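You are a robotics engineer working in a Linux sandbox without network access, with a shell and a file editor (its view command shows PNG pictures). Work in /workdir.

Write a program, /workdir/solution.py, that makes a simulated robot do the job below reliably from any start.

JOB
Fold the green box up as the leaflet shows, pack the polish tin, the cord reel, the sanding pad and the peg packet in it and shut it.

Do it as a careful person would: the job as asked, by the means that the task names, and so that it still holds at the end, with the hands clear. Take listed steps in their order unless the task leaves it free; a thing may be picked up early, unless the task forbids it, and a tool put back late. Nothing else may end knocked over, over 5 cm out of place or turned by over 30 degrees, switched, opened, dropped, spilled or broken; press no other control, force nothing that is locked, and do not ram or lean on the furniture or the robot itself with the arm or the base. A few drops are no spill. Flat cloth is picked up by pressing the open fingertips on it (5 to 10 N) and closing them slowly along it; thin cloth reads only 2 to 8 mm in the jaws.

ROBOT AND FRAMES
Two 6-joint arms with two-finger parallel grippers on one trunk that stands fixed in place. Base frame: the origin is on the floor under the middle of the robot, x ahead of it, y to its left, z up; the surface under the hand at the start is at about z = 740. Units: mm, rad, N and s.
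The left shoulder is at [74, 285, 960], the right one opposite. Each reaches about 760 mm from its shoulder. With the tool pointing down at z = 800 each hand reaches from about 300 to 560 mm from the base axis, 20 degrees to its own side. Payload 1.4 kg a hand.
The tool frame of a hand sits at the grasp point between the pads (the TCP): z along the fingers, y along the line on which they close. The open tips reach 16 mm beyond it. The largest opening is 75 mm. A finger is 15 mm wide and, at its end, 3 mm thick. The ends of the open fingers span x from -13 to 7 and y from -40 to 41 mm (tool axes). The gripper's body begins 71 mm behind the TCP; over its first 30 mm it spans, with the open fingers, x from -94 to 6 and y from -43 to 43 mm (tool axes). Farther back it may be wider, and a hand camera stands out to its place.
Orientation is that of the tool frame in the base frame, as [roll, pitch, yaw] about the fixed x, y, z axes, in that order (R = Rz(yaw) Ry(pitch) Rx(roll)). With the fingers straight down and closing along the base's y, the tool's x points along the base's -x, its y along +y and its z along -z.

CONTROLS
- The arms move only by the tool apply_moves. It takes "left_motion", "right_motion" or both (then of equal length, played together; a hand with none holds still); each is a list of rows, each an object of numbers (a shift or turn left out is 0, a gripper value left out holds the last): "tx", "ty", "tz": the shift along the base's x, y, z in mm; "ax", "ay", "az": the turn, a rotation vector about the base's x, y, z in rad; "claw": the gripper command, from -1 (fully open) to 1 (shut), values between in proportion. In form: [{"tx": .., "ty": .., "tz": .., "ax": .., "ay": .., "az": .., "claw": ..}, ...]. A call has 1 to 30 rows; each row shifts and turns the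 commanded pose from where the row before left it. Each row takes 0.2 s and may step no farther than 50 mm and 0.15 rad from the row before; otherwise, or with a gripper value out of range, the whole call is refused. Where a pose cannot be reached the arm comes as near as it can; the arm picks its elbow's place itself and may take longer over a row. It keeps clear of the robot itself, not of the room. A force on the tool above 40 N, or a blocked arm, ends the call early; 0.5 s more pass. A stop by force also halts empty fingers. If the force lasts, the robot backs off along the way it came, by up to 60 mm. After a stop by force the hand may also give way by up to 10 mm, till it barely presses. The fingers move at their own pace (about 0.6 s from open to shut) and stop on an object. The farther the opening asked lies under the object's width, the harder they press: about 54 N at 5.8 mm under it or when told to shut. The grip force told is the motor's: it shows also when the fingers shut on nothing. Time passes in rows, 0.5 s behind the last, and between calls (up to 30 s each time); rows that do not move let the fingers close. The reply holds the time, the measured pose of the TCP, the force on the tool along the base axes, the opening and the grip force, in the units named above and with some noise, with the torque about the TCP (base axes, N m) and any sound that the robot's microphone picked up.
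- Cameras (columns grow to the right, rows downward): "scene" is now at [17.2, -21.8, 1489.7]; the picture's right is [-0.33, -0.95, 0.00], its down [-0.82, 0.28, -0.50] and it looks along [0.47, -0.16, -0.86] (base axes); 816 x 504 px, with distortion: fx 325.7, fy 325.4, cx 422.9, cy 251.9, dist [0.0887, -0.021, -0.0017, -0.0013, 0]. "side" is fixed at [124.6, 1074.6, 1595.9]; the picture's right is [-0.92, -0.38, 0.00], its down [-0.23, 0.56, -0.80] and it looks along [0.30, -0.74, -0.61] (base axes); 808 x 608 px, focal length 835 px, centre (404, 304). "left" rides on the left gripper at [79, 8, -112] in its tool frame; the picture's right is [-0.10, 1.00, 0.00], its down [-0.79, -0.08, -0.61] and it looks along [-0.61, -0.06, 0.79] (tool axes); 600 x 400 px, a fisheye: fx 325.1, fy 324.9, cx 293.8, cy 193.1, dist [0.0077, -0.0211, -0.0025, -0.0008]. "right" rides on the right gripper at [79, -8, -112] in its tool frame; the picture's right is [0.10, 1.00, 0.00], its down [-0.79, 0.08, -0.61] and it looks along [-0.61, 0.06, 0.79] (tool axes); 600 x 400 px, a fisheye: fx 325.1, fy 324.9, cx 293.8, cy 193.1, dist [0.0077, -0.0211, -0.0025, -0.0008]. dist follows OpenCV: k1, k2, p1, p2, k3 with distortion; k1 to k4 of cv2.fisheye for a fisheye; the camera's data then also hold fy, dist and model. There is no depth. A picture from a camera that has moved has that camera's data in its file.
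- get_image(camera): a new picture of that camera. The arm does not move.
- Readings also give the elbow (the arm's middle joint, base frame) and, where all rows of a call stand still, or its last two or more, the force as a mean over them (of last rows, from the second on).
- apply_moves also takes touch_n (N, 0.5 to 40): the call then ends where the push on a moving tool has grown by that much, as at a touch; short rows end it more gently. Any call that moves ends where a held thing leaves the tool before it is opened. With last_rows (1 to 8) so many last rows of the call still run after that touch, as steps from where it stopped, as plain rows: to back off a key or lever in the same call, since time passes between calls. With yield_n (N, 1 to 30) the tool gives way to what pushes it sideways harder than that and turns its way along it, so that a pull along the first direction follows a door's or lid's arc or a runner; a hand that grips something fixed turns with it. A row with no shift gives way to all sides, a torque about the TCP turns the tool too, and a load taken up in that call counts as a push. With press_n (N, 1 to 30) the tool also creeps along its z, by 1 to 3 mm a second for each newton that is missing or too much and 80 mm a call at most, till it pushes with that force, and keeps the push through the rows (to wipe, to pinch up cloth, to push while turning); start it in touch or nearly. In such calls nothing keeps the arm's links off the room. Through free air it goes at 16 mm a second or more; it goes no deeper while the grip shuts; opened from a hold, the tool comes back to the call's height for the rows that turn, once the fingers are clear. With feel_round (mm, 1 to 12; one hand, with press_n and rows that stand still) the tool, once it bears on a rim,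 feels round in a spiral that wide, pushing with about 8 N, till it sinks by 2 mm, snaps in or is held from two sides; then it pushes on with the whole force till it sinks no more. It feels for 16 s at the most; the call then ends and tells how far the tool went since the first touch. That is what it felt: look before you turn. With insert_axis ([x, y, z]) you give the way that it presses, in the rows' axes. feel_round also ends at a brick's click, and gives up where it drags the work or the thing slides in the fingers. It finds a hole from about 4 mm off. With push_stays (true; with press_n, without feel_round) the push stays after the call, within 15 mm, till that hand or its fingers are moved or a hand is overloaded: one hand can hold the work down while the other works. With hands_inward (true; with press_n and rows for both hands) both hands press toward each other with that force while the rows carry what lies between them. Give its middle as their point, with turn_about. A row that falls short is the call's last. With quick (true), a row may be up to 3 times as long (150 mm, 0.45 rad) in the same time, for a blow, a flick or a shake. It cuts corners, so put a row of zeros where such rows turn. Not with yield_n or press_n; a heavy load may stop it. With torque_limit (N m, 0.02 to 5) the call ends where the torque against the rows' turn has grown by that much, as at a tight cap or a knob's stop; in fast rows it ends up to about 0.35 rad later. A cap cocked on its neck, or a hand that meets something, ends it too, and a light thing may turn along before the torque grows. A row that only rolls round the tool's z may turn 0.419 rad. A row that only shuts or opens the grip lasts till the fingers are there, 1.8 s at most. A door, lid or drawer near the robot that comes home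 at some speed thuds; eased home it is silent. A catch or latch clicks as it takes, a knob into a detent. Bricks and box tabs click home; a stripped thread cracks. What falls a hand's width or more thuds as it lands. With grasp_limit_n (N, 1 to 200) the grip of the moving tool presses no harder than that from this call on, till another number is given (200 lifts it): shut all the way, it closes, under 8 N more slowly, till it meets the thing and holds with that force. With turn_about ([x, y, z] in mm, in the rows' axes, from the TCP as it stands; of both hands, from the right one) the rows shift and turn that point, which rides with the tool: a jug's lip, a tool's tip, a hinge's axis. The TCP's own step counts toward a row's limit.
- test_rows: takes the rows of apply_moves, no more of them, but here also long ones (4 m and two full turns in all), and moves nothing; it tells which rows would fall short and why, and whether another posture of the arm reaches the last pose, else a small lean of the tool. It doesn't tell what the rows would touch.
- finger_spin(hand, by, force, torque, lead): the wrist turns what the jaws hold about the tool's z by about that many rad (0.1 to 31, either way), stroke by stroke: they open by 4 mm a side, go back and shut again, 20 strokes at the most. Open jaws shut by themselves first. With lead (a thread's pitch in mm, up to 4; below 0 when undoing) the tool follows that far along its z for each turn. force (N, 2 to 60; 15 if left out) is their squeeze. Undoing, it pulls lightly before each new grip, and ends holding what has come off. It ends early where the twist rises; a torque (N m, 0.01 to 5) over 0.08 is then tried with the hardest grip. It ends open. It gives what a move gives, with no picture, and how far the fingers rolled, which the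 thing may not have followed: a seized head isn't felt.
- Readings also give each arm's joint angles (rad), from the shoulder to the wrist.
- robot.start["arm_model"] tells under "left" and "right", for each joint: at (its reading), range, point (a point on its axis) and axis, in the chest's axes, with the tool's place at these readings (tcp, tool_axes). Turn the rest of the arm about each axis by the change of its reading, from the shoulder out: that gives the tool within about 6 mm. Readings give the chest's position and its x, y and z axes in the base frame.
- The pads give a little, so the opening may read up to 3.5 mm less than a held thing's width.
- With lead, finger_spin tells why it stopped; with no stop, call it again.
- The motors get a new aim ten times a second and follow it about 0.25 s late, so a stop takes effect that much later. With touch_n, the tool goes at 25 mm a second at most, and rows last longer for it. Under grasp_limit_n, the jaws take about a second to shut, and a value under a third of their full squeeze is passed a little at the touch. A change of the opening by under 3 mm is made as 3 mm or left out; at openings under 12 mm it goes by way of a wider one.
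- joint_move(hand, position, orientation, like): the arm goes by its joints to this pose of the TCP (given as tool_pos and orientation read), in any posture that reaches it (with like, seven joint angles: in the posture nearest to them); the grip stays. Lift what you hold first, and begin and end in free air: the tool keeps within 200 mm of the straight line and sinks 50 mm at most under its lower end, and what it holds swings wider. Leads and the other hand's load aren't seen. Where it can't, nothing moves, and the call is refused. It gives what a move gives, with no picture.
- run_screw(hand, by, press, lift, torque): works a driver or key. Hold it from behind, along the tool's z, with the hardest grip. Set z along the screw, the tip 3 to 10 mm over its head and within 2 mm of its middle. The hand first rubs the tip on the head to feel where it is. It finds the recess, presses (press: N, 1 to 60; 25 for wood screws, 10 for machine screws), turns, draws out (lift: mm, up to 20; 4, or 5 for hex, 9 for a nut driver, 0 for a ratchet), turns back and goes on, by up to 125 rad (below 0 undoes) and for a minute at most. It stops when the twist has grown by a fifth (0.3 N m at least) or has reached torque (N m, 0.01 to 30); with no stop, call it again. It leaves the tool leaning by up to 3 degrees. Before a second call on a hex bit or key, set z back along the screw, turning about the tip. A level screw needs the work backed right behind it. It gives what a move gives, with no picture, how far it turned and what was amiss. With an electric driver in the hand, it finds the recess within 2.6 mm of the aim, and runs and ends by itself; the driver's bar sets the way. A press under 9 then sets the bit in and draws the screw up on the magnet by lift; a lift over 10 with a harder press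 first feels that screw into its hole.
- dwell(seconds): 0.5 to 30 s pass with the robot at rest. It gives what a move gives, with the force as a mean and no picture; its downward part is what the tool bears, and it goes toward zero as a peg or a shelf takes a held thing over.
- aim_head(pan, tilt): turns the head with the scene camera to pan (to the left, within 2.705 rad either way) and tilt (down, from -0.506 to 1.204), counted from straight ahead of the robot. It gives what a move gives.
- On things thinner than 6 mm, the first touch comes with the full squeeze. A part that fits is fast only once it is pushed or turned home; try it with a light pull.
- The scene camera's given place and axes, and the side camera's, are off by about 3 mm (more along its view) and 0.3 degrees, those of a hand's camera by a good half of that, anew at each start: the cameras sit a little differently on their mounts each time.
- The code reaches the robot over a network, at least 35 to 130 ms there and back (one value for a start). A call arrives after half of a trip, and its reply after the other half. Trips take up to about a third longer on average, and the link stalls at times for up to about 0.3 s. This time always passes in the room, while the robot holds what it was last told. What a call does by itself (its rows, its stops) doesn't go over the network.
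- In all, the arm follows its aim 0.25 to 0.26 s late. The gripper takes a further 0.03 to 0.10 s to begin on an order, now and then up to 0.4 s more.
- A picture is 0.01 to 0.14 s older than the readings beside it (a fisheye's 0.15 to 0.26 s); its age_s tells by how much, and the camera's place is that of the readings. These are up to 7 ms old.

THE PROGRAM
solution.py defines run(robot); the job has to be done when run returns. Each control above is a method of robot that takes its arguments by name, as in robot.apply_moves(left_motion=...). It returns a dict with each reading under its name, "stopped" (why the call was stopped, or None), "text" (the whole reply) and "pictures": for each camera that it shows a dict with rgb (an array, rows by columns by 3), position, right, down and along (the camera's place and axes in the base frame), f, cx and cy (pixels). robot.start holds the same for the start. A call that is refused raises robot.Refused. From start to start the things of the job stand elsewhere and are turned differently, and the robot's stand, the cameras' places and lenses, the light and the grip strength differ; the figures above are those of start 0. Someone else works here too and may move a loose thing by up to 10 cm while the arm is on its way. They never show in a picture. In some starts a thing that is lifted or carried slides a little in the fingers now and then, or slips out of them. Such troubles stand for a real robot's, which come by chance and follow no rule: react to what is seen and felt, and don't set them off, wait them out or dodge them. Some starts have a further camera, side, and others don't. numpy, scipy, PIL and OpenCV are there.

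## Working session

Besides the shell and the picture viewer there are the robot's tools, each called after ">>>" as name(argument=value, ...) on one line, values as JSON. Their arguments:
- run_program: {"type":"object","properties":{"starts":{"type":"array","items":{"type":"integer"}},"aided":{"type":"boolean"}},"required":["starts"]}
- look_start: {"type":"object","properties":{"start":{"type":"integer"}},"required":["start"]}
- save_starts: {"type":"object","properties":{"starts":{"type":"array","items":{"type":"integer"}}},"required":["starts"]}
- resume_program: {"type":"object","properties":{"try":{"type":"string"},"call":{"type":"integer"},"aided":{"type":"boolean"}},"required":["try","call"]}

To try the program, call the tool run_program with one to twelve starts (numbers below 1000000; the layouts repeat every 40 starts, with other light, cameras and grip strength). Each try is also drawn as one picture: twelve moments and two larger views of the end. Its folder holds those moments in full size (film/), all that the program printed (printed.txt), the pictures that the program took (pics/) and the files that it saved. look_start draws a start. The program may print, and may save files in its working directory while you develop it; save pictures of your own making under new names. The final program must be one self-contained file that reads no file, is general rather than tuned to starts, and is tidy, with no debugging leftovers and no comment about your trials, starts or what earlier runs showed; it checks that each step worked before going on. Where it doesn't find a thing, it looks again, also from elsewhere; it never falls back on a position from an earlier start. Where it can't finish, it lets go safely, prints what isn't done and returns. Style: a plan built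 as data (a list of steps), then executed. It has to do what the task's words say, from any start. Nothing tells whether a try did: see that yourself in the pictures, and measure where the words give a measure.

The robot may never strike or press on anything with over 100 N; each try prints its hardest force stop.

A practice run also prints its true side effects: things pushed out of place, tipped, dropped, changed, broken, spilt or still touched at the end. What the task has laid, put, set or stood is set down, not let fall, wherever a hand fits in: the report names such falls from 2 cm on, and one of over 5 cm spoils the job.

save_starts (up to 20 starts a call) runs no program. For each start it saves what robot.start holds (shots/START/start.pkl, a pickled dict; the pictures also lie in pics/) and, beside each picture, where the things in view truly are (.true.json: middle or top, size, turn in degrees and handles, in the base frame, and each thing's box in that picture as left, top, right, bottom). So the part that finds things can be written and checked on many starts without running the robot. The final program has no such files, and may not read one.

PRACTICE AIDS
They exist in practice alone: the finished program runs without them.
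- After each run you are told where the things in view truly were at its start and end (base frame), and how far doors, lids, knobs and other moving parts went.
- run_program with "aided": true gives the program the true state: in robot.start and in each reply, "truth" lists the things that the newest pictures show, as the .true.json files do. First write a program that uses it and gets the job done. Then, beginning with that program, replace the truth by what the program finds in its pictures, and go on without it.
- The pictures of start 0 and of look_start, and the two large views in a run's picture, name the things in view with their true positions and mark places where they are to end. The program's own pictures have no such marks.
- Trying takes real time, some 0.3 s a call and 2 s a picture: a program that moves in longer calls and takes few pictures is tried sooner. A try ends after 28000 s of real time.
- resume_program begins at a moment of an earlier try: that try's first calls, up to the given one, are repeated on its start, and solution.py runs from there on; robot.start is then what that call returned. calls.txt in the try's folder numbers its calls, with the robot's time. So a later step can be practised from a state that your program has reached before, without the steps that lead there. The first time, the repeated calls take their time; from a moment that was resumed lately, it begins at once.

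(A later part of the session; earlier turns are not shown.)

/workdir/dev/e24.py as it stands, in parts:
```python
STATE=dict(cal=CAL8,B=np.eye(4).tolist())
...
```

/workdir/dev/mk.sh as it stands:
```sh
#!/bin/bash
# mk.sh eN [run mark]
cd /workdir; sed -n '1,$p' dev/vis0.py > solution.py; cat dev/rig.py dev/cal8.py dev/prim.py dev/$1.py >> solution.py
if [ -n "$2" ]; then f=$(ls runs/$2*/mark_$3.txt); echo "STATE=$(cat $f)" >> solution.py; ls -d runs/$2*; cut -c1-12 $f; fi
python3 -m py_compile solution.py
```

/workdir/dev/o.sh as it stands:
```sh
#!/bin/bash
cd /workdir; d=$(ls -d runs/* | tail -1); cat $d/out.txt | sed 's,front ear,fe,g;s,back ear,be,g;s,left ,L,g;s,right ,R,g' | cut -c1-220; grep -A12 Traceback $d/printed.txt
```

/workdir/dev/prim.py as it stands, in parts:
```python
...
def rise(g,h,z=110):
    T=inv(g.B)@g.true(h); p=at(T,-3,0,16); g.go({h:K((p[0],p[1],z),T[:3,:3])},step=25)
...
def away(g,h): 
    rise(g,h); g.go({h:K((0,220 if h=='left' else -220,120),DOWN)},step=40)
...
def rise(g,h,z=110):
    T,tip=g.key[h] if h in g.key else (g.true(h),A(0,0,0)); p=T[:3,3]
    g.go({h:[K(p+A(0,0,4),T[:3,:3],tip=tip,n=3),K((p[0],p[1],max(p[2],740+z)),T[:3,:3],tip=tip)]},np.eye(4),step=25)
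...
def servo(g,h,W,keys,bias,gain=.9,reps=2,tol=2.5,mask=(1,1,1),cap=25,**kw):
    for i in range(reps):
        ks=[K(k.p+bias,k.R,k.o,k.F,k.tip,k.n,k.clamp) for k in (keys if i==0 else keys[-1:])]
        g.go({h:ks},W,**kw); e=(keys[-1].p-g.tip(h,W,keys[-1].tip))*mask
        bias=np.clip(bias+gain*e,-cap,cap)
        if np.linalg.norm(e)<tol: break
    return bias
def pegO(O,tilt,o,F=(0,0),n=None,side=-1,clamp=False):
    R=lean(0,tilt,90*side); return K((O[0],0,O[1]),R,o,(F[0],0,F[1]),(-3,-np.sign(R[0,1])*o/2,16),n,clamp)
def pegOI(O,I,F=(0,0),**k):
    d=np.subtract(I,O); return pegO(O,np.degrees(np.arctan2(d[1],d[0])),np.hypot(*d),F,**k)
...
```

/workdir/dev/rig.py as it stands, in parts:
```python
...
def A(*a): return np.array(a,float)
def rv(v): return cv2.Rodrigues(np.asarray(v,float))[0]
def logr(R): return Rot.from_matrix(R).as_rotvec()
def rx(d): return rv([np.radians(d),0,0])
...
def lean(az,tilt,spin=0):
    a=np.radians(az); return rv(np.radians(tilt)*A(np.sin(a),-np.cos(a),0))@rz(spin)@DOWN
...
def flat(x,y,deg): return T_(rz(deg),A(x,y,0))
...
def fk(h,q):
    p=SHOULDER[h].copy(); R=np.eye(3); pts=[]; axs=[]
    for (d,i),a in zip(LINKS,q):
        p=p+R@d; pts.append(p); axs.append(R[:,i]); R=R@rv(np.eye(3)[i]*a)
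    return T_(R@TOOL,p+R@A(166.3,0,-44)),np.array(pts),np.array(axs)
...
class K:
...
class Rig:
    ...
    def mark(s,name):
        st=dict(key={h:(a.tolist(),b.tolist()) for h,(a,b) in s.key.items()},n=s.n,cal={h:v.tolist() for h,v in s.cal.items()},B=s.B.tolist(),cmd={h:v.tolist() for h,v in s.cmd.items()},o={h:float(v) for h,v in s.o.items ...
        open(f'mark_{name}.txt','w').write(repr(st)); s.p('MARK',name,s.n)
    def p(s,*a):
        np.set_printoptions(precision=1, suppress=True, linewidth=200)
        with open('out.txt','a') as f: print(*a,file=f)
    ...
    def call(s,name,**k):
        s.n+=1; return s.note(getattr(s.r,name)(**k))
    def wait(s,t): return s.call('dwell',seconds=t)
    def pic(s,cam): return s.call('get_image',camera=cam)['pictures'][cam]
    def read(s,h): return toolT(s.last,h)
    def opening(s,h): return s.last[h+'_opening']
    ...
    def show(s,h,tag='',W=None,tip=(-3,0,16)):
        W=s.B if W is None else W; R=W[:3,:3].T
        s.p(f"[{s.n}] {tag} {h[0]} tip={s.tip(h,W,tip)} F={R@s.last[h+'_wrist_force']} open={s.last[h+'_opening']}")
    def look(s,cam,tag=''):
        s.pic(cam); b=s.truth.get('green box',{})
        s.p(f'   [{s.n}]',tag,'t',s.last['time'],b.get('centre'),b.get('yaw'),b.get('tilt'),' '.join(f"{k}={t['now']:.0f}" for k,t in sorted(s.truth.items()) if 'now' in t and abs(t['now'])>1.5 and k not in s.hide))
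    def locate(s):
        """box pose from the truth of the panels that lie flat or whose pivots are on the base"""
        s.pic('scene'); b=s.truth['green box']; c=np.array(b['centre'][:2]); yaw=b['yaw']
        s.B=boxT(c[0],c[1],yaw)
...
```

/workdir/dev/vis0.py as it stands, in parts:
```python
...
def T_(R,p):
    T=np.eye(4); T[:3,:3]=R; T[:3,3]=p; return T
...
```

```bash
cd /workdir; cat > tmp/sag2.py <<'E'
import glob
exec(open('dev/vis0.py').read()); exec(open('dev/rig.py').read())
np.set_printoptions(precision=1, suppress=True, linewidth=200)
def grav(h,q):
    T,pts,axs=fk(h,q); c=[T[:3,3]-100*T[:3,2],T[:3,3]-100*T[:3,2]+50*T[:3,0],pts[3],pts[2]]
    G=np.array([np.cross(axs,p-pts)@A(0,0,-1) for p in c])/1000
    G[2,3:]=0; G[3,2:]=0; return G
for f in sorted(glob.glob('runs/04*/free.pkl')):
  D=pickle.load(open(f,'rb')); print(f,len(D))
  for h in ('left','right'):
    d=[x for x in D if x[0]==h]
    e=np.array([x[4]-x[3] for x in d])*1000; dq=np.array([x[3]-x[2] for x in d])*1000; G=np.array([grav(h,x[3]) for x in d]); J=np.array([x[1] for x in d])
    print(h,'mean',e.mean(0),'sd',e.std(0),'settle',np.std([x[5]-x[4] for x in d if x[1]==3],0)*1000)
    for j in range(6):
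        prev=np.r_[0,e[:-1,j]]; big=np.abs(dq[:,j])>25
        X=np.c_[np.ones(len(d)),np.sign(dq[:,j]),G[:,0,j]][big]; c,*_=np.linalg.lstsq(X,e[big,j],rcond=None)
        print('  j',j+1,big.sum(),c,'res',np.std(e[big,j]-X@c).round(1),' by size',[np.mean((e[:,j]*np.sign(dq[:,j]))[(np.abs(dq[:,j])>a)&(np.abs(dq[:,j])<b)]).round(1) for a,b in ((0,10),(10,25),(25,60),(60,200),(200,9999))])
E
python3 tmp/sag2.py 2>/dev/null; cat runs/04*/out.txt | cut -c1-200| head
```

```text
runs/040_start48/free.pkl 224
left mean [-1.5  4.4 -2.9 -0.8 -1.4  0.3] sd [3.8 6.7 6.5 6.7 4.3 4.8] settle [1.  1.1 1.2 1.5 0.8 0.9]
  j 1 59 [-2.1 -1.7  0. ] res 3.6  by size [np.float64(-1.5), np.float64(-2.6), np.float64(-2.0), np.float64(-1.4), np.float64(-1.6)]
  j 2 75 [ 5.  -3.  -0.6] res 6.1  by size [np.float64(-0.7), np.float64(-1.9), np.float64(-3.9), np.float64(-2.7), np.float64(-3.4)]
  j 3 85 [-0.9 -2.  -9.7] res 5.9  by size [np.float64(-0.5), np.float64(-4.1), np.float64(-2.5), np.float64(-4.2), np.float64(-0.3)]
  j 4 82 [-0.7 -1.6 17. ] res 6.7  by size [np.float64(1.5), np.float64(-0.1), np.float64(-2.6), np.float64(-2.2), np.float64(0.7)]
  j 5 59 [ -1.   -2.2 -17. ] res 4.0  by size [np.float64(-1.6), np.float64(-2.9), np.float64(-2.6), np.float64(-1.7), np.float64(-1.8)]
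  j 6 83 [ 0.5 -2.8  6.4] res 4.3  by size [np.float64(-0.6), np.float64(-1.4), np.float64(-2.8), np.float64(-2.1), np.float64(-3.2)]
right mean [-4.   1.2  7.7 -5.5  1.3 -4.5] sd [4.  6.  7.4 6.  4.2 5.7] settle [1.1 1.4 1.  1.5 1.1 1.6]
  j 1 55 [-4.2 -1.6  0. ] res 4.0  by size [np.float64(0.1), np.float64(-2.2), np.float64(-1.3), np.float64(-3.9), np.float64(-0.6)]
  j 2 68 [  6.6  -3.7 -16.7] res 5.2  by size [np.float64(0.1), np.float64(-3.3), np.float64(-4.3), np.float64(-1.6), np.float64(-5.5)]
  j 3 77 [-0.4 -3.4 33.4] res 6.7  by size [np.float64(0.9), np.float64(-1.7), np.float64(-4.9), np.float64(-1.8), np.float64(-4.4)]
  j 4 76 [-5.1 -2.3 -3.8] res 5.9  by size [np.float64(1.2), np.float64(-3.0), np.float64(-1.6), np.float64(-3.4), np.float64(-1.0)]
  j 5 63 [ 1.3 -2.8 -8.3] res 3.7  by size [np.float64(-0.9), np.float64(-2.5), np.float64(-3.7), np.float64(-2.8), np.float64(-1.7)]
  j 6 74 [-4.8 -2.8  3.5] res 5.1  by size [np.float64(-0.3), np.float64(-5.0), np.float64(-2.4), np.float64(-3.3), np.float64(-1.7)]
runs/040_start8/free.pkl 224
left mean [-1.3  5.1 -3.5 -0.6 -1.7  0.6] sd [3.7 7.  7.  6.7 4.7 5.1] settle [0.9 1.3 1.6 1.5 1.1 1.5]
  j 1 59 [-1.5 -2.7  0. ] res 3.1  by size [np.float64(-0.9), np.float64(-2.7), np.float64(-3.1), np.float64(-1.7), np.float64(-2.5)]
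  j 2 75 [ 5.  -3.6 -0.3] res 6.9  by size [np.float64(-0.8), np.float64(-1.8), np.float64(-4.0), np.float64(-4.7), np.float64(-2.9)]
  j 3 85 [  0.2  -1.7 -17.3] res 6.6  by size [np.float64(-1.3), np.float64(-3.7), np.float64(-1.6), np.float64(-4.4), np.float64(-0.8)]
  j 4 82 [-0.4 -1.4 24.8] res 6.6  by size [np.float64(1.7), np.float64(0.1), np.float64(-2.1), np.float64(-2.5), np.float64(0.6)]
  j 5 59 [ -1.4  -3.7 -23.7] res 3.9  by size [np.float64(-2.5), np.float64(-3.0), np.float64(-3.1), np.float64(-4.7), np.float64(-2.9)]
  j 6 83 [  1.1  -3.2 -96.7] res 4.1  by size [np.float64(-1.0), np.float64(-3.8), np.float64(-2.8), np.float64(-5.5), np.float64(-2.9)]
right mean [-3.7  1.2  6.8 -5.2  1.2 -3.5] sd [3.3 5.2 6.3 5.2 4.6 4.7] settle [0.6 0.7 1.1 1.3 0.7 0.9]
  j 1 55 [-3.6 -2.   0. ] res 3.2  by size [np.float64(0.7), np.float64(-1.8), np.float64(-1.8), np.float64(-3.8), np.float64(-1.3)]
  j 2 68 [ 3.3 -3.7 -7.6] res 4.0  by size [np.float64(0.1), np.float64(-3.3), np.float64(-3.9), np.float64(-2.6), np.float64(-4.8)]
  j 3 77 [ 11.4  -3.3 -19.2] res 5.8  by size [np.float64(0.5), np.float64(-0.8), np.float64(-4.5), np.float64(-1.4), np.float64(-5.0)]
  j 4 76 [-5.5 -3.  27.4] res 4.2  by size [np.float64(0.2), np.float64(-3.6), np.float64(-2.7), np.float64(-2.9), np.float64(-3.0)]
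  j 5 63 [  1.3  -3.6 -15.2] res 3.8  by size [np.float64(-0.6), np.float64(-2.1), np.float64(-4.9), np.float64(-4.1), np.float64(-1.0)]
  j 6 74 [ -4.6  -3.9 -92. ] res 3.2  by size [np.float64(0.1), np.float64(-3.3), np.float64(-2.5), np.float64(-4.6), np.float64(-3.9)]
UNREACH left [474.7 151.3 925.7] [ -4.5  54.8 -45.6  88.1 -48.3  38.1]
UNREACH left [475.8 149.1 929.1] [ -3.7  56.  -46.6  89.2 -51.9  39.6]
UNREACH left [474.7 151.3 925.7] [ -4.5  54.8 -45.6  88.1 -48.3  38.1]
UNREACH left [475.8 149.1 929.1] [ -3.7  56.  -46.6  89.2 -51.9  39.6]
```

```bash
cd /workdir; cat > tmp/sag3.py <<'E'
import glob
exec(open('dev/vis0.py').read()); exec(open('dev/rig.py').read())
np.set_printoptions(precision=2, suppress=True, linewidth=200)
E={}
for f in sorted(glob.glob('runs/04*/free.pkl')):
  D=pickle.load(open(f,'rb'))
  for h in ('left','right'):
    d=[x for x in D if x[0]==h]
    tip=lambda q:(fk(h,q)[0]@A(-3,0,16,1))[:3]
    e=np.array([tip(x[4])-tip(x[3]) for x in d]); J=np.array([x[1] for x in d]); mv=np.array([tip(x[3])-tip(x[2]) for x in d]); mv/=np.linalg.norm(mv,axis=1)[:,None]
    print(f,h,e.mean(0),e.std(0),[ (e[J==j].std(0).mean().round(1),(e*mv).sum(1)[J==j].mean().round(1)) for j in range(4)], 'F sd',np.std([x[6] for x in d],0),np.mean([x[6] for x in d],0))
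    E.setdefault(h,[]).append((e,np.array([x[4]-x[3] for x in d])*1000,np.array([x[3] for x in d])))
for h,(a,b) in E.items():
    print(h,[np.corrcoef(a[0][:,i],b[0][:,i])[0,1].round(2) for i in range(3)],[np.corrcoef(a[1][:,i],b[1][:,i])[0,1].round(2) for i in range(6)]); print(np.corrcoef(a[1].T))
print(E['right'][0][1][:24])
E
python3 tmp/sag3.py | sed 's/np.float64//g'
```

```text
runs/040_start48/free.pkl left [ 0.69 -0.73 -0.5 ] [1.11 1.1  1.39] [((1.3), (-0.6)), ((1.2), (-0.3)), ((1.1), (-0.8)), ((1.0), (-0.4))] F sd [2.13 0.84 0.74] [-0.11  0.03 -0.08]
runs/040_start48/free.pkl right [-0.74 -1.16 -2.16] [1.07 0.97 1.3 ] [((1.3), (-0.4)), ((1.1), (-0.3)), ((1.0), (-0.6)), ((0.9), (-0.5))] F sd [1.59 0.68 0.77] [-0.18  0.03 -0.08]
runs/040_start8/free.pkl left [ 0.78 -0.76 -0.57] [1.09 1.01 1.06] [((1.1), (-0.3)), ((1.1), (-0.6)), ((1.1), (-1.0)), ((0.9), (-0.5))] F sd [1.99 0.67 0.84] [ 0.27 -0.09  0.05]
runs/040_start8/free.pkl right [-0.57 -1.13 -1.95] [0.9  0.75 1.27] [((1.1), (-0.3)), ((1.0), (-0.4)), ((0.8), (-0.7)), ((0.9), (-0.5))] F sd [1.64 0.76 0.79] [-0.11  0.09 -0.04]
left [(0.64), (0.68), (0.67)] [(0.57), (0.75), (0.61), (0.62), (0.61), (0.55)]
[[ 1.    0.09  0.01  0.18 -0.36  0.51]
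 [ 0.09  1.   -0.66  0.09 -0.21  0.26]
 [ 0.01 -0.66  1.   -0.64  0.06 -0.21]
 [ 0.18  0.09 -0.64  1.   -0.02  0.28]
 [-0.36 -0.21  0.06 -0.02  1.   -0.29]
 [ 0.51  0.26 -0.21  0.28 -0.29  1.  ]]
right [(0.66), (0.5), (0.71)] [(0.37), (0.68), (0.62), (0.38), (0.59), (0.51)]
[[ 1.   -0.27  0.13 -0.23 -0.58  0.74]
 [-0.27  1.   -0.76  0.48  0.21 -0.37]
 [ 0.13 -0.76  1.   -0.8  -0.19  0.22]
 [-0.23  0.48 -0.8   1.    0.17 -0.33]
 [-0.58  0.21 -0.19  0.17  1.   -0.3 ]
 [ 0.74 -0.37  0.22 -0.33 -0.3   1.  ]]
[[ -1.69   3.42  -4.45  -1.8    0.18   5.44]
 [  0.15   5.19   5.97  -5.99  -1.57   6.42]
 [ -1.27  -8.68  15.88  -9.38  -3.62   5.09]
 [ -0.37  -5.52  10.05  -6.22  -0.32  -2.47]
 [ -5.58   2.57   1.29  -2.31   6.75  -2.  ]
 [ -2.26   5.08   0.49  -1.18  -0.49  -2.35]
 [ -3.32  -1.83   0.63   2.46   0.36   1.75]
 [ -3.48   8.49  -7.36   6.36   1.55  -0.11]
 [ -6.78  12.58  -7.98  -0.07   6.54  -7.52]
 [ -1.19  -3.21   9.55  -4.77   1.38  -0.66]
 [ -8.91  14.    -7.1    4.79   8.75  -8.98]
 [ -6.52   5.83   2.17  -2.15   6.9  -11.63]
 [-10.18  -2.43  14.5  -17.25   9.61  -7.19]
 [ -2.32   6.57   2.36  -4.87   0.06   1.05]
 [ -3.06   1.17   3.75  -4.32   5.26  -5.23]
 [ -5.08   4.89   2.01  -2.88   4.22  -7.98]
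 [ -8.8    3.54   4.14  -2.15  -0.6  -10.03]
 [ -4.37   7.64   2.47   0.12  -1.12  -4.37]
 [ -5.08   7.36  -4.62   4.29  -4.1   -8.6 ]
 [ -0.08   5.94  -1.49  -1.41  -1.83  -0.39]
 [ -1.6   -2.78   4.89  -3.88   2.97   2.5 ]
 [ -4.43   9.46  -5.05   2.58   6.82  -8.28]
 [ -1.8   11.96  -5.16   1.66   5.04  -3.72]
 [ -1.04   9.64  -8.84   4.     1.12  -6.16]]
```

```bash
cd /workdir; cat >> dev/prim.py <<'E'
def sync(g,h,gain=1):
    T,C=g.read(h),g.cmd[h]; g.cmd[h]=T_(rv(gain*logr(T[:3,:3]@C[:3,:3].T))@C[:3,:3],C[:3,3]+gain*(T[:3,3]-C[:3,3]))
E
cat > dev/e22.py <<'E'
def run(robot):
    g=Rig(robot,STATE); h='right'; g.locate(); g.hide=('left back ear','right back ear')
    W=g.B@flat(0,-86.5,90); b=A(0,0,0)
    def go(*keys,**kw):
        nonlocal b
        b=servo(g,h,W,list(keys),b,step=8,**kw); k=keys[-1]; g.show(h,f'{k.p[[0,2]]} b={b} I={g.tip(h,W,k.tip*A(1,-1,1))}',W,k.tip); g.look(h)
    g.go({h:pegO((-95,100),55,0)},W,step=40); sync(g,h)
    g.go({h:[pegO((-70,14),55,0),pegO((-28,18),55,0)]},W)
    go(pegO((-10,34),55,0,(3,1)))
    go(pegO((-9,34),55,16,(3,0),n=4))
    go(pegO((-8,38),55,62,(3,0),n=10)); g.mark('f')
    go(pegOI((-8,40),(36,66),(2,-1)))
    go(pegOI((-8,39),(38,54),(1,-2)))
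    go(pegOI((-8,36),(37,43),(0,-3)))
    go(pegOI((-7,31),(33,32),(0,-3)))
    go(pegOI((-5,22),(25,22),(0,-3)))
    go(pegOI((-3,17),(16,17),(0,-2)))
    g.go({h:pegO((-2,16),0,9,n=5,clamp=True)},W,grasp_limit_n=30); g.show(h); g.look(h)
    g.o[h]=9
    g.go({h:[pegO((-15,16),0,36,n=4),pegO((-15,90),0,36)]},W)
    away(g,'right'); away(g,'left'); g.locate(); g.look(h); g.pic('side'); g.mark('g')
E
dev/mk.sh e22 036 r
```

```text
runs/036_start8
{'key': {'ri
```

>>> resume_program(try="036_start8", call=220, aided=true)

```text
start 8: the program ran to its end; ended at 549 s after 39 calls; force stops 0; side effects: none; picture: runs/041_start8/film.png
truly, at the start (base frame, mm): green box middle [384.0, -27.0, 741.0], turned 3.0 degrees; polish tin middle [382.0, -286.0, 750.0], turned 178.0 degrees; green box inside top [384.0, -25.0, 743.0], turned 3.0 degrees; cord reel middle [547.0, -278.0, 751.0], turned 79.0 degrees; sanding pad middle [291.0, -368.0, 750.0], turned -25.0 degrees; peg packet middle [245.0, -227.0, 750.0], turned 78.0 degrees; green box left side middle [274.0, -32.0, 741.0], turned to 0.0 degrees (shut 90.0, open 0.0); green box left back ear middle [269.0, 78.0, 741.0], turned to 0.0 degrees (shut 90.0, open 0.0); green box left front ear middle [280.0, -145.0, 741.0], turned to -0.0 degrees (shut 90.0, open 0.0); green box back wall middle [379.0, 84.0, 741.0], turned to -0.0 degrees (shut 90.0, open 0.0); green box front wall middle [390.0, -138.0, 741.0], turned to -0.0 degrees (shut 90.0, open 0.0); green box wall top middle [391.0, -165.0, 741.0], turned to -0.0 degrees (shut 90.0, open 0.0); green box left lid wing middle [273.0, 187.0, 741.0], turned to 0.0 degrees (shut 90.0, open 0.0); green box inner wall middle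 [393.0, -192.0, 741.0], turned to 0.0 degrees (shut 90.0, open 0.0); green box right side middle [495.0, -21.0, 741.0], turned to 0.0 degrees (shut 90.0, open 0.0); green box lid middle [374.0, 189.0, 741.0], turned to 0.0 degrees (shut 90.0, open 0.0)
truly, at the end (base frame, mm): green box middle [377.0, -1.0, 742.0], turned 5.0 degrees; polish tin middle [420.0, -422.0, 750.0], turned 178.0 degrees; green box inside top [377.0, 1.0, 743.0], turned 5.0 degrees; cord reel middle [547.0, -278.0, 751.0], turned 79.0 degrees; sanding pad middle [291.0, -368.0, 750.0], turned -25.0 degrees; peg packet middle [245.0, -227.0, 750.0], turned 78.0 degrees; green box inner wall middle [388.0, -133.0, 800.0], turned to 37.4 degrees (shut 90.0, open 0.0); green box right back ear middle [441.0, 98.0, 772.0], turned to 67.3 degrees (shut 90.0, open 0.0); green box wall top middle [387.0, -127.0, 774.0], turned to 5.6 degrees (shut 90.0, open 0.0); green box front wall middle [386.0, -106.0, 757.0], turned to 38.9 degrees (shut 90.0, open 0.0); green box back wall middle [369.0, 109.0, 742.0], turned to -0.1 degrees (shut 90.0, open 0.0); green box left back ear middle [301.0, 84.0, 773.0], turned to 73.0 degrees (shut 90.0, open 0.0); green box left front ear middle [317.0, -99.0, 773.0], turned to 70.7 degrees (shut 90.0, open 0.0); green box right front ear middle [453.0, -89.0, 773.0], turned to 69.7 degrees (shut 90.0, open 0.0); green box right side middle [472.0, 7.0, 764.0], turned to 70.8 degrees (shut 90.0, open 0.0); green box lid middle [360.0, 215.0, 741.0], turned to 0.1 degrees (shut 90.0, open 0.0)
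truly, parts that move: green box left side turns from 90 (shut) to 0 (open) degrees: 0 at the start, 0 to 73.2 on the way, 71.2 at the end; green box left back ear turns from 90 (shut) to 0 (open) degrees: 0 at the start, 0 to 73.2 on the way, 73 at the end; green box left front ear turns from 90 (shut) to 0 (open) degrees: -0 at the start, -0 to 96.3 on the way, 70.7 at the end; green box back wall turns from 90 (shut) to 0 (open) degrees: -0 at the start, -0.1 to 1.3 on the way, -0.1 at the end; green box front wall turns from 90 (shut) to 0 (open) degrees: -0 at the start, -0 to 89.7 on the way, 38.9 at the end; green box wall top turns from 90 (shut) to 0 (open) degrees: -0 at the start, -3.8 to 14.4 on the way, 5.6 at the end; green box left lid wing turns from 90 (shut) to 0 (open) degrees: 0 at the start, 0 to 0 on the way, 0 at the end; green box inner wall turns from 90 (shut) to 0 (open) degrees: 0 at the start, 0 to 92.4 on the way, 37.4 at the end
```

```bash
cd /workdir; dev/o.sh
```

```text
[225] [-10.  34.] b=[ 1.6  -2.22  5.62] I=[-10.93   0.98  31.66] r tip=[-10.93   0.98  31.66] F=[-3.15 -4.89 -5.6 ] open=0.0
   [226]  t 514.6 [379.0, -42.0, 741.0] 4.0 0 front wall=70 inner wall=48 Lfe=82 Lside=71 Rfe=82 Rside=70 wall top=10
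[228] [-9. 34.] b=[5.4 0.1 7.4] I=[-0.  -1.4 47.1] r tip=[-9.5 -1.4 34.2] F=[-4.1 -0.5 -1.5] open=16.2
   [229]  t 517.4 [379.0, -42.0, 741.0] 4.0 0 front wall=90 inner wall=48 Lfe=96 Lside=71 Rfe=97 Rside=71 wall top=10
[231] [-8. 38.] b=[-0.5 -2.2  6.9] I=[31.2  1.5 88.4] r tip=[-5.2  1.5 38.2] F=[-1.4 -0.1 -2.2] open=62.7
   [232]  t 522.7 [379.0, -42.0, 741.0] 4.0 0 front wall=79 inner wall=54 Lfe=86 Lside=73 Rfe=86 Rside=73 wall top=12
MARK f 232
  [233] TEXT stopped in row 4 (Rhand): the held thing Lthe tool; the commanded pose is now the measured one
   SHORT/STOP stopped in row 4 (Rhand): the held thing Lthe tool; the commanded pose is now the measured one
[234] [-8. 40.] b=[ 1.6 -4.   6.7] I=[40.7  1.4 67.8] r tip=[-3.6  1.6 42.4] F=[-3.   0.  -2.3] open=50.7
   [235]  t 526.0 [378.0, -34.0, 743.0] 4.0 1 front wall=71 inner wall=70 Lfe=83 Lside=73 Rfe=82 Rside=73 wall top=12
  [236] TEXT stopped in row 2 (Rhand): the held thing Lthe tool; the commanded pose is now the measured one
   SHORT/STOP stopped in row 2 (Rhand): the held thing Lthe tool; the commanded pose is now the measured one
[237] [-8. 39.] b=[-3.5 -5.2  0.2] I=[39.8 -0.2 56.8] r tip=[-6.1 -0.  41.6] F=[-0.2  1.3  1.5] open=46.5
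   [238]  t 529.2 [379.0, -34.0, 743.0] 4.0 1 front wall=72 inner wall=92 Lfe=84 Lside=73 Rfe=84 Rside=73 wall top=-4
[240] [-8. 36.] b=[ 1.9 -3.9  7.3] I=[36.6  1.3 39.1] r tip=[-8.5  1.  32.5] F=[ 0.4  1.4 -0.6] open=45.6
   [241]  t 531.5 [377.0, -16.0, 742.0] 4.0 0 front wall=48 inner wall=54 Lfe=72 Lside=73 Rfe=72 Rside=73 wall top=3
[243] [-7. 31.] b=[ 0.5 -2.2  5.2] I=[33.8 -0.4 32.2] r tip=[-6.2 -0.6 31.3] F=[ 0.1 -0.6  1. ] open=39.6
   [244]  t 533.8 [378.0, -11.0, 742.0] 4.0 0 front wall=46 inner wall=54 Lfe=72 Lside=73 Rfe=72 Rside=73 wall top=3
[245] [-5. 22.] b=[-0.2 -2.9  4.2] I=[25.7  0.9 23.1] r tip=[-4.3  0.8 23.1] F=[-1.9  1.7  2. ] open=30.0
   [246]  t 534.8 [377.0, -7.0, 741.0] 4.0 0 front wall=46 inner wall=54 Lfe=71 Lside=73 Rfe=71 Rside=73 wall top=3
[248] [-3. 17.] b=[-2.6 -2.  -3.5] I=[17.1 -0.4 21.2] r tip=[-1.9 -0.4 21. ] F=[-0.1 -0.8  4.8] open=19.5
   [249]  t 536.4 [377.0, -2.0, 742.0] 4.0 0 front wall=42 inner wall=54 Lfe=71 Lside=73 Rfe=70 Rside=73 wall top=5
[250]  r tip=[  1.6 -69.5  32.8] F=[3.1 2.4 7.5] open=7.5
   [251]  t 538.3 [377.0, -3.0, 741.0] 4.0 0 front wall=61 inner wall=21 Lfe=78 Lside=71 Rfe=78 Rside=71 wall top=14
   [258]  t 549.2 [377.0, -1.0, 742.0] 5.0 0 front wall=39 inner wall=37 Lfe=71 Lside=71 Rfe=70 Rside=71 wall top=6
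MARK g 259
```

```bash
cd /workdir; cat >> dev/prim.py <<'E'
def stay(g,h,N):
    r=g.call('apply_moves',**{h+'_motion':[{'tx':0.}]*8},press_n=N,push_stays=True,insert_axis=[0,0,-1]); g.cmd[h]=g.read(h); g.show(h,'stay')
def servo(g,h,W,keys,bias,gain=.9,reps=2,tol=2.5,mask=(1,1,1),cap=25,**kw):
    i=0
    while i<reps:
        ks=[K(k.p+bias,k.R,k.o,k.F,k.tip,k.n,k.clamp) for k in keys]; keys=keys[-1:]
        if not g.go({h:ks},W,**kw): i+=.34; g.o[h]=g.opening(h); continue
        i+=1; e=(keys[-1].p-g.tip(h,W,keys[-1].tip))*mask
        bias=np.clip(bias+gain*e,-cap,cap)
        if np.linalg.norm(e)<tol: break
    return bias
E
cat > dev/e22.py <<'E'
def run(robot):
    g=Rig(robot,STATE); h='right'; g.locate(); g.hide=('left back ear','right back ear')
    g.go({'left':K((0,35,3),lean(-90,38,-90),F=(0,0,-4),tip=(5,0,16),n=3)}); stay(g,'left',14)
    W=g.B@flat(0,-86.5,90); b=A(0,0,0)
    def go(*keys,**kw):
        nonlocal b
        b=servo(g,h,W,list(keys),b,step=8,**kw); k=keys[-1]; g.show(h,f'{k.p[[0,2]]} b={b} I={g.tip(h,W,k.tip*A(1,-1,1))} LF={g.last["left_wrist_force"][2]}',W,k.tip); g.look(h)
    g.go({h:pegO((-95,100),55,0)},W,step=40); sync(g,h)
    g.go({h:[pegO((-70,14),55,0),pegO((-28,18),55,0)]},W)
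    go(pegO((-10,32),55,0,(3,1)))
    go(pegO((-9,33),55,16,(3,0),n=4))
    go(pegO((-3,36),55,50,(3,0),n=10)); g.mark('f')
    go(pegOI((-3,38),(26,66),(2,-1)))
    go(pegOI((-3,36),(28,56),(1,-3)))
    go(pegOI((-3,34),(28,44),(0,-3)))
    go(pegOI((-3,30),(24,33),(0,-3))); g.mark('f2')
    go(pegOI((-2,24),(17,24),(0,-3)))
    g.go({h:pegO((-2,20),0,9,(0,-5),n=5,clamp=True)},W,grasp_limit_n=30); g.show(h,'',W); g.look(h); g.mark('f3')
    g.o[h]=9
    g.go({h:[pegO((-15,16),0,36,n=4),pegO((-15,90),0,36)]},W)
    away(g,'right'); away(g,'left'); g.locate(); g.look(h); g.pic('side'); g.mark('g')
E
dev/mk.sh e22 036 r
```

```text
runs/036_start8
{'key': {'ri
```

>>> resume_program(try="036_start8", call=220, aided=true)

```text
start 8: the program ran to its end; ended at 552 s after 39 calls; force stops 1, the hardest at 40 N; side effects: none; picture: runs/042_start8/film.png
truly, at the start (base frame, mm): green box middle [384.0, -27.0, 741.0], turned 3.0 degrees; polish tin middle [382.0, -286.0, 750.0], turned 178.0 degrees; green box inside top [384.0, -25.0, 743.0], turned 3.0 degrees; cord reel middle [547.0, -278.0, 751.0], turned 79.0 degrees; sanding pad middle [291.0, -368.0, 750.0], turned -25.0 degrees; peg packet middle [245.0, -227.0, 750.0], turned 78.0 degrees; green box left side middle [274.0, -32.0, 741.0], turned to 0.0 degrees (shut 90.0, open 0.0); green box left back ear middle [269.0, 78.0, 741.0], turned to 0.0 degrees (shut 90.0, open 0.0); green box left front ear middle [280.0, -145.0, 741.0], turned to -0.0 degrees (shut 90.0, open 0.0); green box back wall middle [379.0, 84.0, 741.0], turned to -0.0 degrees (shut 90.0, open 0.0); green box front wall middle [390.0, -138.0, 741.0], turned to -0.0 degrees (shut 90.0, open 0.0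); green box wall top middle [391.0, -165.0, 741.0], turned to -0.0 degrees (shut 90.0, open 0.0); green box left lid wing middle [273.0, 187.0, 741.0], turned to 0.0 degrees (shut 90.0, open 0.0); green box inner wall middle [393.0, -192.0, 741.0], turned to 0.0 degrees (shut 90.0, open 0.0); green box right side middle [495.0, -21.0, 741.0], turned to 0.0 degrees (shut 90.0, open 0.0); green box lid middle [374.0, 189.0, 741.0], turned to 0.0 degrees (shut 90.0, open 0.0)
truly, at the end (base frame, mm): green box middle [384.0, -3.0, 742.0], turned 1.0 degrees; polish tin middle [420.0, -422.0, 750.0], turned 178.0 degrees; green box inside top [384.0, -1.0, 743.0], turned 1.0 degrees; cord reel middle [547.0, -278.0, 751.0], turned 79.0 degrees; sanding pad middle [291.0, -368.0, 750.0], turned -25.0 degrees; peg packet middle [245.0, -227.0, 750.0], turned 78.0 degrees; green box left back ear middle [317.0, 87.0, 770.0], turned to 72.8 degrees (shut 90.0, open 0.0); green box lid middle [380.0, 213.0, 741.0], turned to 0.0 degrees (shut 90.0, open 0.0); green box back wall middle [382.0, 108.0, 742.0], turned to -0.0 degrees (shut 90.0, open 0.0); green box right back ear middle [449.0, 92.0, 770.0], turned to 67.1 degrees (shut 90.0, open 0.0); green box inner wall middle [387.0, -129.0, 797.0], turned to 53.9 degrees (shut 90.0, open 0.0); green box left lid wing middle [279.0, 215.0, 742.0], turned to 0.1 degrees (shut 90.0, open 0.0); green box wall top middle [387.0, -131.0, 772.0], turned to 12.0 degrees (shut 90.0, open 0.0); green box right lid wing middle [481.0, 219.0, 742.0], turned to 0.1 degrees (shut 90.0, open 0.0); green box front wall middle [387.0, -109.0, 755.0], turned to 35.1 degrees (shut 90.0, open 0.0); green box lid flap middle [378.0, 314.0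, 742.0], turned to 0.0 degrees (shut 90.0, open 0.0)
truly, parts that move: green box left side turns from 90 (shut) to 0 (open) degrees: 0 at the start, 0 to 80 on the way, 78.9 at the end; green box left back ear turns from 90 (shut) to 0 (open) degrees: 0 at the start, 0 to 73.2 on the way, 72.8 at the end; green box left front ear turns from 90 (shut) to 0 (open) degrees: -0 at the start, -0 to 129.8 on the way, 75.9 at the end; green box back wall turns from 90 (shut) to 0 (open) degrees: -0 at the start, -0.1 to 0.2 on the way, -0 at the end; green box front wall turns from 90 (shut) to 0 (open) degrees: -0 at the start, -0 to 95.2 on the way, 35.1 at the end; green box wall top turns from 90 (shut) to 0 (open) degrees: -0 at the start, -0 to 23.5 on the way, 12 at the end; green box left lid wing turns from 90 (shut) to 0 (open) degrees: 0 at the start, 0 to 0.1 on the way, 0.1 at the end; green box inner wall turns from 90 (shut) to 0 (open) degrees: 0 at the start, 0 to 79.8 on the way, 53.9 at the end
```

```bash
cd /workdir; dev/o.sh
```

```text
[223] stay l tip=[ 1.67 29.74  6.24] F=[-2.67  4.8  13.1 ] open=30.3
[227] [-10.  32.] b=[ 4.2 -2.   7.7] I=[-11.4   1.2  28.4] LF=16.1 r tip=[-11.4   1.2  28.4] F=[-4.1 -2.6 -3.8] open=0.0
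   [228]  t 517.9 [383.0, -48.0, 741.0] 4.0 0 front wall=78 inner wall=48 Lfe=85 Lside=71 Rfe=85 Rside=70 wall top=10
[230] [-9. 33.] b=[8.3 1.9 6.4] I=[-1.2 -1.7 47.6] LF=16.3 r tip=[-10.8  -1.7  34.7] F=[-6.3 -2.1 -0.5] open=16.2
   [231]  t 520.7 [383.0, -48.0, 741.0] 4.0 0 front wall=95 inner wall=47 Lfe=106 Lside=72 Rfe=106 Rside=72 wall top=9
  [232] TEXT stopped in row 10 (Lhand): the force on the tool passed its limit at 40 N (the readings are from after the stop); the commanded pose is now the measured one
   SHORT/STOP stopped in row 10 (Lhand): the force on the tool passed its limit at 40 N (the readings are from after the stop); the commanded pose is now the measured one
[234] [-3. 36.] b=[-1.2  0.7  0.2] I=[29.1  1.  80.1] LF=0.7 r tip=[-0.1  0.5 39.5] F=[0.8 1.6 0.9] open=49.5
   [235]  t 528.9 [383.0, -22.0, 741.0] 3.0 0 front wall=66 inner wall=59 Lfe=79 Lside=69 Rfe=79 Rside=69 wall top=13
MARK f 235
[236] [-3. 38.] b=[-2.   0.6 -0.4] I=[26.6  0.4 67. ] LF=-0.3 r tip=[-2.1  0.1 38.7] F=[-0.7  3.8  2.6] open=40.8
   [237]  t 529.9 [384.0, -22.0, 742.0] 3.0 0 front wall=62 inner wall=74 Lfe=77 Lside=69 Rfe=77 Rside=69 wall top=16
[239] [-3. 36.] b=[ -8.    0.6 -12.9] I=[30.4 -0.1 64.1] LF=0.7 r tip=[ 0.4 -0.2 42.6] F=[-0.8  1.6  8.4] open=38.4
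   [240]  t 532.2 [384.0, -22.0, 741.0] 3.0 0 front wall=66 inner wall=74 Lfe=85 Lside=69 Rfe=85 Rside=69 wall top=16
[242] [-3. 34.] b=[-25.    2.7 -25. ] I=[36.8 -1.5 58.7] LF=0.7 r tip=[ 7.4 -1.4 44.5] F=[ 2.5  2.2 18.1] open=33.9
   [243]  t 534.4 [384.0, -22.0, 741.0] 4.0 0 front wall=78 inner wall=75 Lfe=102 Lside=70 Rfe=102 Rside=70 wall top=15
[245] [-3. 30.] b=[-25.    5.7 -25. ] I=[41.7 -1.8 53.8] LF=0.9 r tip=[15.8 -1.6 45.4] F=[ 2.4  1.1 22.4] open=28.8
   [246]  t 536.2 [384.0, -22.0, 741.0] 4.0 0 front wall=88 inner wall=76 Lfe=117 Lside=74 Rfe=117 Rside=74 wall top=13
MARK f2 246
[248] [-2. 24.] b=[-25.  10. -25.] I=[40.8 -2.3 50.2] LF=0.9 r tip=[22.3 -2.2 46. ] F=[ 2.7  1.  26.5] open=21.3
   [249]  t 538.4 [384.0, -22.0, 741.0] 4.0 0 front wall=95 inner wall=75 Lfe=130 Lside=80 Rfe=130 Rside=80 wall top=15
[250]  r tip=[ 7.4 -2.9 52.2] F=[-2.5 -0.3 19.2] open=0.0
   [251]  t 541.1 [384.0, -21.0, 741.0] 4.0 0 front wall=59 inner wall=80 Lfe=82 Lside=79 Rfe=82 Rside=79 wall top=24
MARK f3 251
   [258]  t 551.5 [384.0, -3.0, 742.0] 1.0 0 front wall=35 inner wall=54 Lfe=76 Lside=79 Rfe=76 Rside=79 wall top=12
MARK g 259
```

```bash
cd /workdir; cat >> dev/prim.py <<'E'
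def holdside(g,h,v=30,side=-1,pitch=-20,N=15):
    W=g.B@flat(-86.5,v,0)
    def S(x,z,roll,o,D=0,**k):
        R=rx(pitch)@lean(180,roll,90*side); return K((x,0,z),R,o,(0,0,-D),(0,0,16),**k)
    g.go({h:S(-6,100,0,50)},W,step=40); sync(g,h); g.go({h:[S(-6,12,0,50),S(0,7,0,50)]},W)
    g.go({h:[S(0,7,0,20,n=3),S(0,7,0,3,n=5,clamp=True)]},W,grasp_limit_n=200); g.o[h]=3
    k=S(0,7,5,3,N,n=4,clamp=True); g.go({h:k},W); g.show(h,'pinch',W); g.look(h)
    return lambda: g.go({h:k},W)
E
cat > dev/e25.py <<'E'
def run(robot):
    g=Rig(robot,STATE); h='right'; g.locate(); g.hide=('left back ear','right back ear')
    W=g.B@flat(0,-86.5,90); b=A(0,0,0)
    def go(*keys,**kw):
        nonlocal b
        b=servo(g,h,W,list(keys),b,step=8,**kw); k=keys[-1]; g.show(h,f'{k.p[[0,2]]} b={b} I={g.tip(h,W,k.tip*A(1,-1,1))} LF={g.last["left_wrist_force"][2]}',W,k.tip); g.look(h)
    g.go({h:pegO((-95,100),55,0)},W,step=40); sync(g,h)
    g.go({h:[pegO((-70,14),55,0),pegO((-28,18),55,0)]},W)
    go(pegO((-7,34),50,0,(4,1))); g.wait(2)
    g.go({h:[pegO((-30,28),55,0),pegO((-75,36),55,0),pegO((-75,36),55,42)]},W)
    rise(g,'left'); g.locate(); again=holdside(g,'left'); g.locate(); g.mark('h')
    W=g.B@flat(0,-86.5,90); b=A(0,0,0)
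    g.go({h:pegO((-45,34),55,42)},W)
    go(pegO((-2,34),55,42,(5,0)),mask=(0,1,1)); g.mark('f')
    go(pegOI((-2,34),(28,58),(5,-3)),mask=(0,1,1))
    go(pegOI((-2,32),(30,46),(4,-4)),mask=(0,1,1))
    go(pegOI((-2,28),(27,34),(3,-4)),mask=(0,1,1)); g.mark('f2')
    go(pegOI((-2,22),(19,23),(2,-4)),mask=(0,1,1))
    g.go({h:pegO((-2,20),0,9,(0,-5),n=5,clamp=True)},W,grasp_limit_n=30); g.show(h,'',W); g.look(h); g.mark('f3')
E
dev/mk.sh e25 036 r
```

```text
runs/036_start8
{'key': {'ri
```

>>> resume_program(try="036_start8", call=220, aided=true)

```text
start 8: the program ran to its end; ended at 542 s after 33 calls; force stops 0; side effects: kit box front is still touched; kit box roll is still touched; kit box inner is still touched; kit box left side is still touched; picture: runs/043_start8/film.png
truly, at the start (base frame, mm): green box middle [384.0, -27.0, 741.0], turned 3.0 degrees; polish tin middle [382.0, -286.0, 750.0], turned 178.0 degrees; green box inside top [384.0, -25.0, 743.0], turned 3.0 degrees; cord reel middle [547.0, -278.0, 751.0], turned 79.0 degrees; sanding pad middle [291.0, -368.0, 750.0], turned -25.0 degrees; peg packet middle [245.0, -227.0, 750.0], turned 78.0 degrees; green box left side middle [274.0, -32.0, 741.0], turned to 0.0 degrees (shut 90.0, open 0.0); green box left back ear middle [269.0, 78.0, 741.0], turned to 0.0 degrees (shut 90.0, open 0.0); green box left front ear middle [280.0, -145.0, 741.0], turned to -0.0 degrees (shut 90.0, open 0.0); green box back wall middle [379.0, 84.0, 741.0], turned to -0.0 degrees (shut 90.0, open 0.0); green box front wall middle [390.0, -138.0, 741.0], turned to -0.0 degrees (shut 90.0, open 0.0); green box wall top middle [391.0, -165.0, 741.0], turned to -0.0 degrees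 (shut 90.0, open 0.0); green box left lid wing middle [273.0, 187.0, 741.0], turned to 0.0 degrees (shut 90.0, open 0.0); green box inner wall middle [393.0, -192.0, 741.0], turned to 0.0 degrees (shut 90.0, open 0.0); green box right side middle [495.0, -21.0, 741.0], turned to 0.0 degrees (shut 90.0, open 0.0); green box lid middle [374.0, 189.0, 741.0], turned to 0.0 degrees (shut 90.0, open 0.0)
truly, at the end (base frame, mm): green box middle [378.0, -43.0, 741.0], turned 4.0 degrees; polish tin middle [420.0, -422.0, 750.0], turned 178.0 degrees; green box inside top [378.0, -42.0, 743.0], turned 4.0 degrees; cord reel middle [547.0, -278.0, 751.0], turned 79.0 degrees; sanding pad middle [291.0, -368.0, 750.0], turned -25.0 degrees; peg packet middle [245.0, -227.0, 750.0], turned 78.0 degrees; green box wall top middle [384.0, -128.0, 793.0], turned to 16.6 degrees (shut 90.0, open 0.0); green box inner wall middle [382.0, -108.0, 782.0], turned to 109.1 degrees (shut 90.0, open 0.0); green box left side middle [292.0, -49.0, 766.0], turned to 92.0 degrees (shut 90.0, open 0.0); green box front wall middle [384.0, -130.0, 766.0], turned to 90.5 degrees (shut 90.0, open 0.0); green box left back ear middle [312.0, 43.0, 764.0], turned to 73.1 degrees (shut 90.0, open 0.0); green box left front ear middle [327.0, -130.0, 764.0], turned to 90.2 degrees (shut 90.0, open 0.0); green box right front ear middle [444.0, -122.0, 769.0], turned to 91.0 degrees (shut 90.0, open 0.0); green box back wall middle [370.0, 67.0, 741.0], turned to 0.1 degrees (shut 90.0, open 0.0); green box right side middle [467.0, -37.0, 765.0], turned to 83.0 degrees (shut 90.0, open 0.0); green box right back ear middle [436.0, 55.0, 768.0], turned to 67.3 degrees (shut 90.0, open 0.0)
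truly, parts that move: green box left side turns from 90 (shut) to 0 (open) degrees: 0 at the start, 0 to 92 on the way, 92 at the end; green box left back ear turns from 90 (shut) to 0 (open) degrees: 0 at the start, 0 to 73.2 on the way, 73.1 at the end; green box left front ear turns from 90 (shut) to 0 (open) degrees: -0 at the start, -0 to 90.2 on the way, 90.2 at the end; green box back wall turns from 90 (shut) to 0 (open) degrees: -0 at the start, -0 to 0.2 on the way, 0.1 at the end; green box front wall turns from 90 (shut) to 0 (open) degrees: -0 at the start, -0 to 90.7 on the way, 90.5 at the end; green box wall top turns from 90 (shut) to 0 (open) degrees: -0 at the start, -0 to 18.9 on the way, 16.6 at the end; green box left lid wing turns from 90 (shut) to 0 (open) degrees: 0 at the start, 0 to 0 on the way, 0 at the end; green box inner wall turns from 90 (shut) to 0 (open) degrees: 0 at the start, 0 to 109.1 on the way, 109.1 at the end
```

```bash
cd /workdir; dev/o.sh
```

```text
[225] [-7. 34.] b=[ 2.18 -1.85  5.89] I=[-7.56  1.2  31.8 ] LF=20.5 r tip=[-7.56  1.2  31.8 ] F=[-2.45  0.87 -1.8 ] open=0.0
   [226]  t 514.8 [379.0, -42.0, 741.0] 4.0 0 front wall=75 inner wall=48 Lfe=84 Lside=71 Rfe=84 Rside=70 wall top=10
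[234] pinch l tip=[0.4 0.2 7.2] F=[-2.4  2.3 20. ] open=2.4
   [235]  t 528.9 [378.0, -44.0, 741.0] 4.0 0 front wall=37 inner wall=48 Lfe=88 Lside=92 Rfe=70 Rside=70 wall top=10
MARK h 236
[238] [-2. 34.] b=[ 0.  -0.8 -1.8] I=[22.8  0.7 70.7] LF=18.5 r tip=[-0.8  0.9 36. ] F=[-4.3 -1.2  0.2] open=42.0
   [239]  t 532.0 [378.0, -44.0, 741.0] 4.0 0 front wall=85 inner wall=54 Lfe=90 Lside=92 Rfe=92 Rside=70 wall top=11
MARK f 239
[241] [-2. 34.] b=[ 0.  -2.3 -8. ] I=[31.4  0.7 62.3] LF=19.1 r tip=[ 2.4  0.9 37.1] F=[-3.8  0.6  3.9] open=39.0
   [242]  t 534.1 [378.0, -44.0, 741.0] 4.0 0 front wall=90 inner wall=60 Lfe=90 Lside=92 Rfe=103 Rside=74 wall top=15
[244] [-2. 32.] b=[  0.   -4.2 -25. ] I=[32.   0.4 56.8] LF=18.6 r tip=[ 0.9  1.  41. ] F=[-9.   2.7 15.8] open=36.0
   [245]  t 536.4 [378.0, -43.0, 741.0] 4.0 0 front wall=91 inner wall=64 Lfe=90 Lside=92 Rfe=106 Rside=76 wall top=19
[247] [-2. 28.] b=[  0.   -4.6 -25. ] I=[31.4 -0.1 50.4] LF=18.5 r tip=[ 2.9  0.4 42.5] F=[-8.3  4.1 24. ] open=30.6
   [248]  t 538.2 [378.0, -43.0, 741.0] 4.0 0 front wall=91 inner wall=77 Lfe=90 Lside=92 Rfe=106 Rside=81 wall top=19
MARK f2 248
[250] [-2. 22.] b=[  0.   -3.6 -25. ] I=[24.  -0.6 47.2] LF=18.8 r tip=[ 3.  -0.5 45.4] F=[-3.4  0.2 26.6] open=21.9
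   [251]  t 540.6 [378.0, -43.0, 741.0] 4.0 0 front wall=90 inner wall=90 Lfe=90 Lside=92 Rfe=91 Rside=83 wall top=17
[252]  r tip=[ 8.  -0.3 46.5] F=[-0.2  0.1 17.9] open=12.6
   [253]  t 542.2 [378.0, -43.0, 741.0] 4.0 0 front wall=90 inner wall=109 Lfe=90 Lside=92 Rfe=91 Rside=83 wall top=17
MARK f3 253
```

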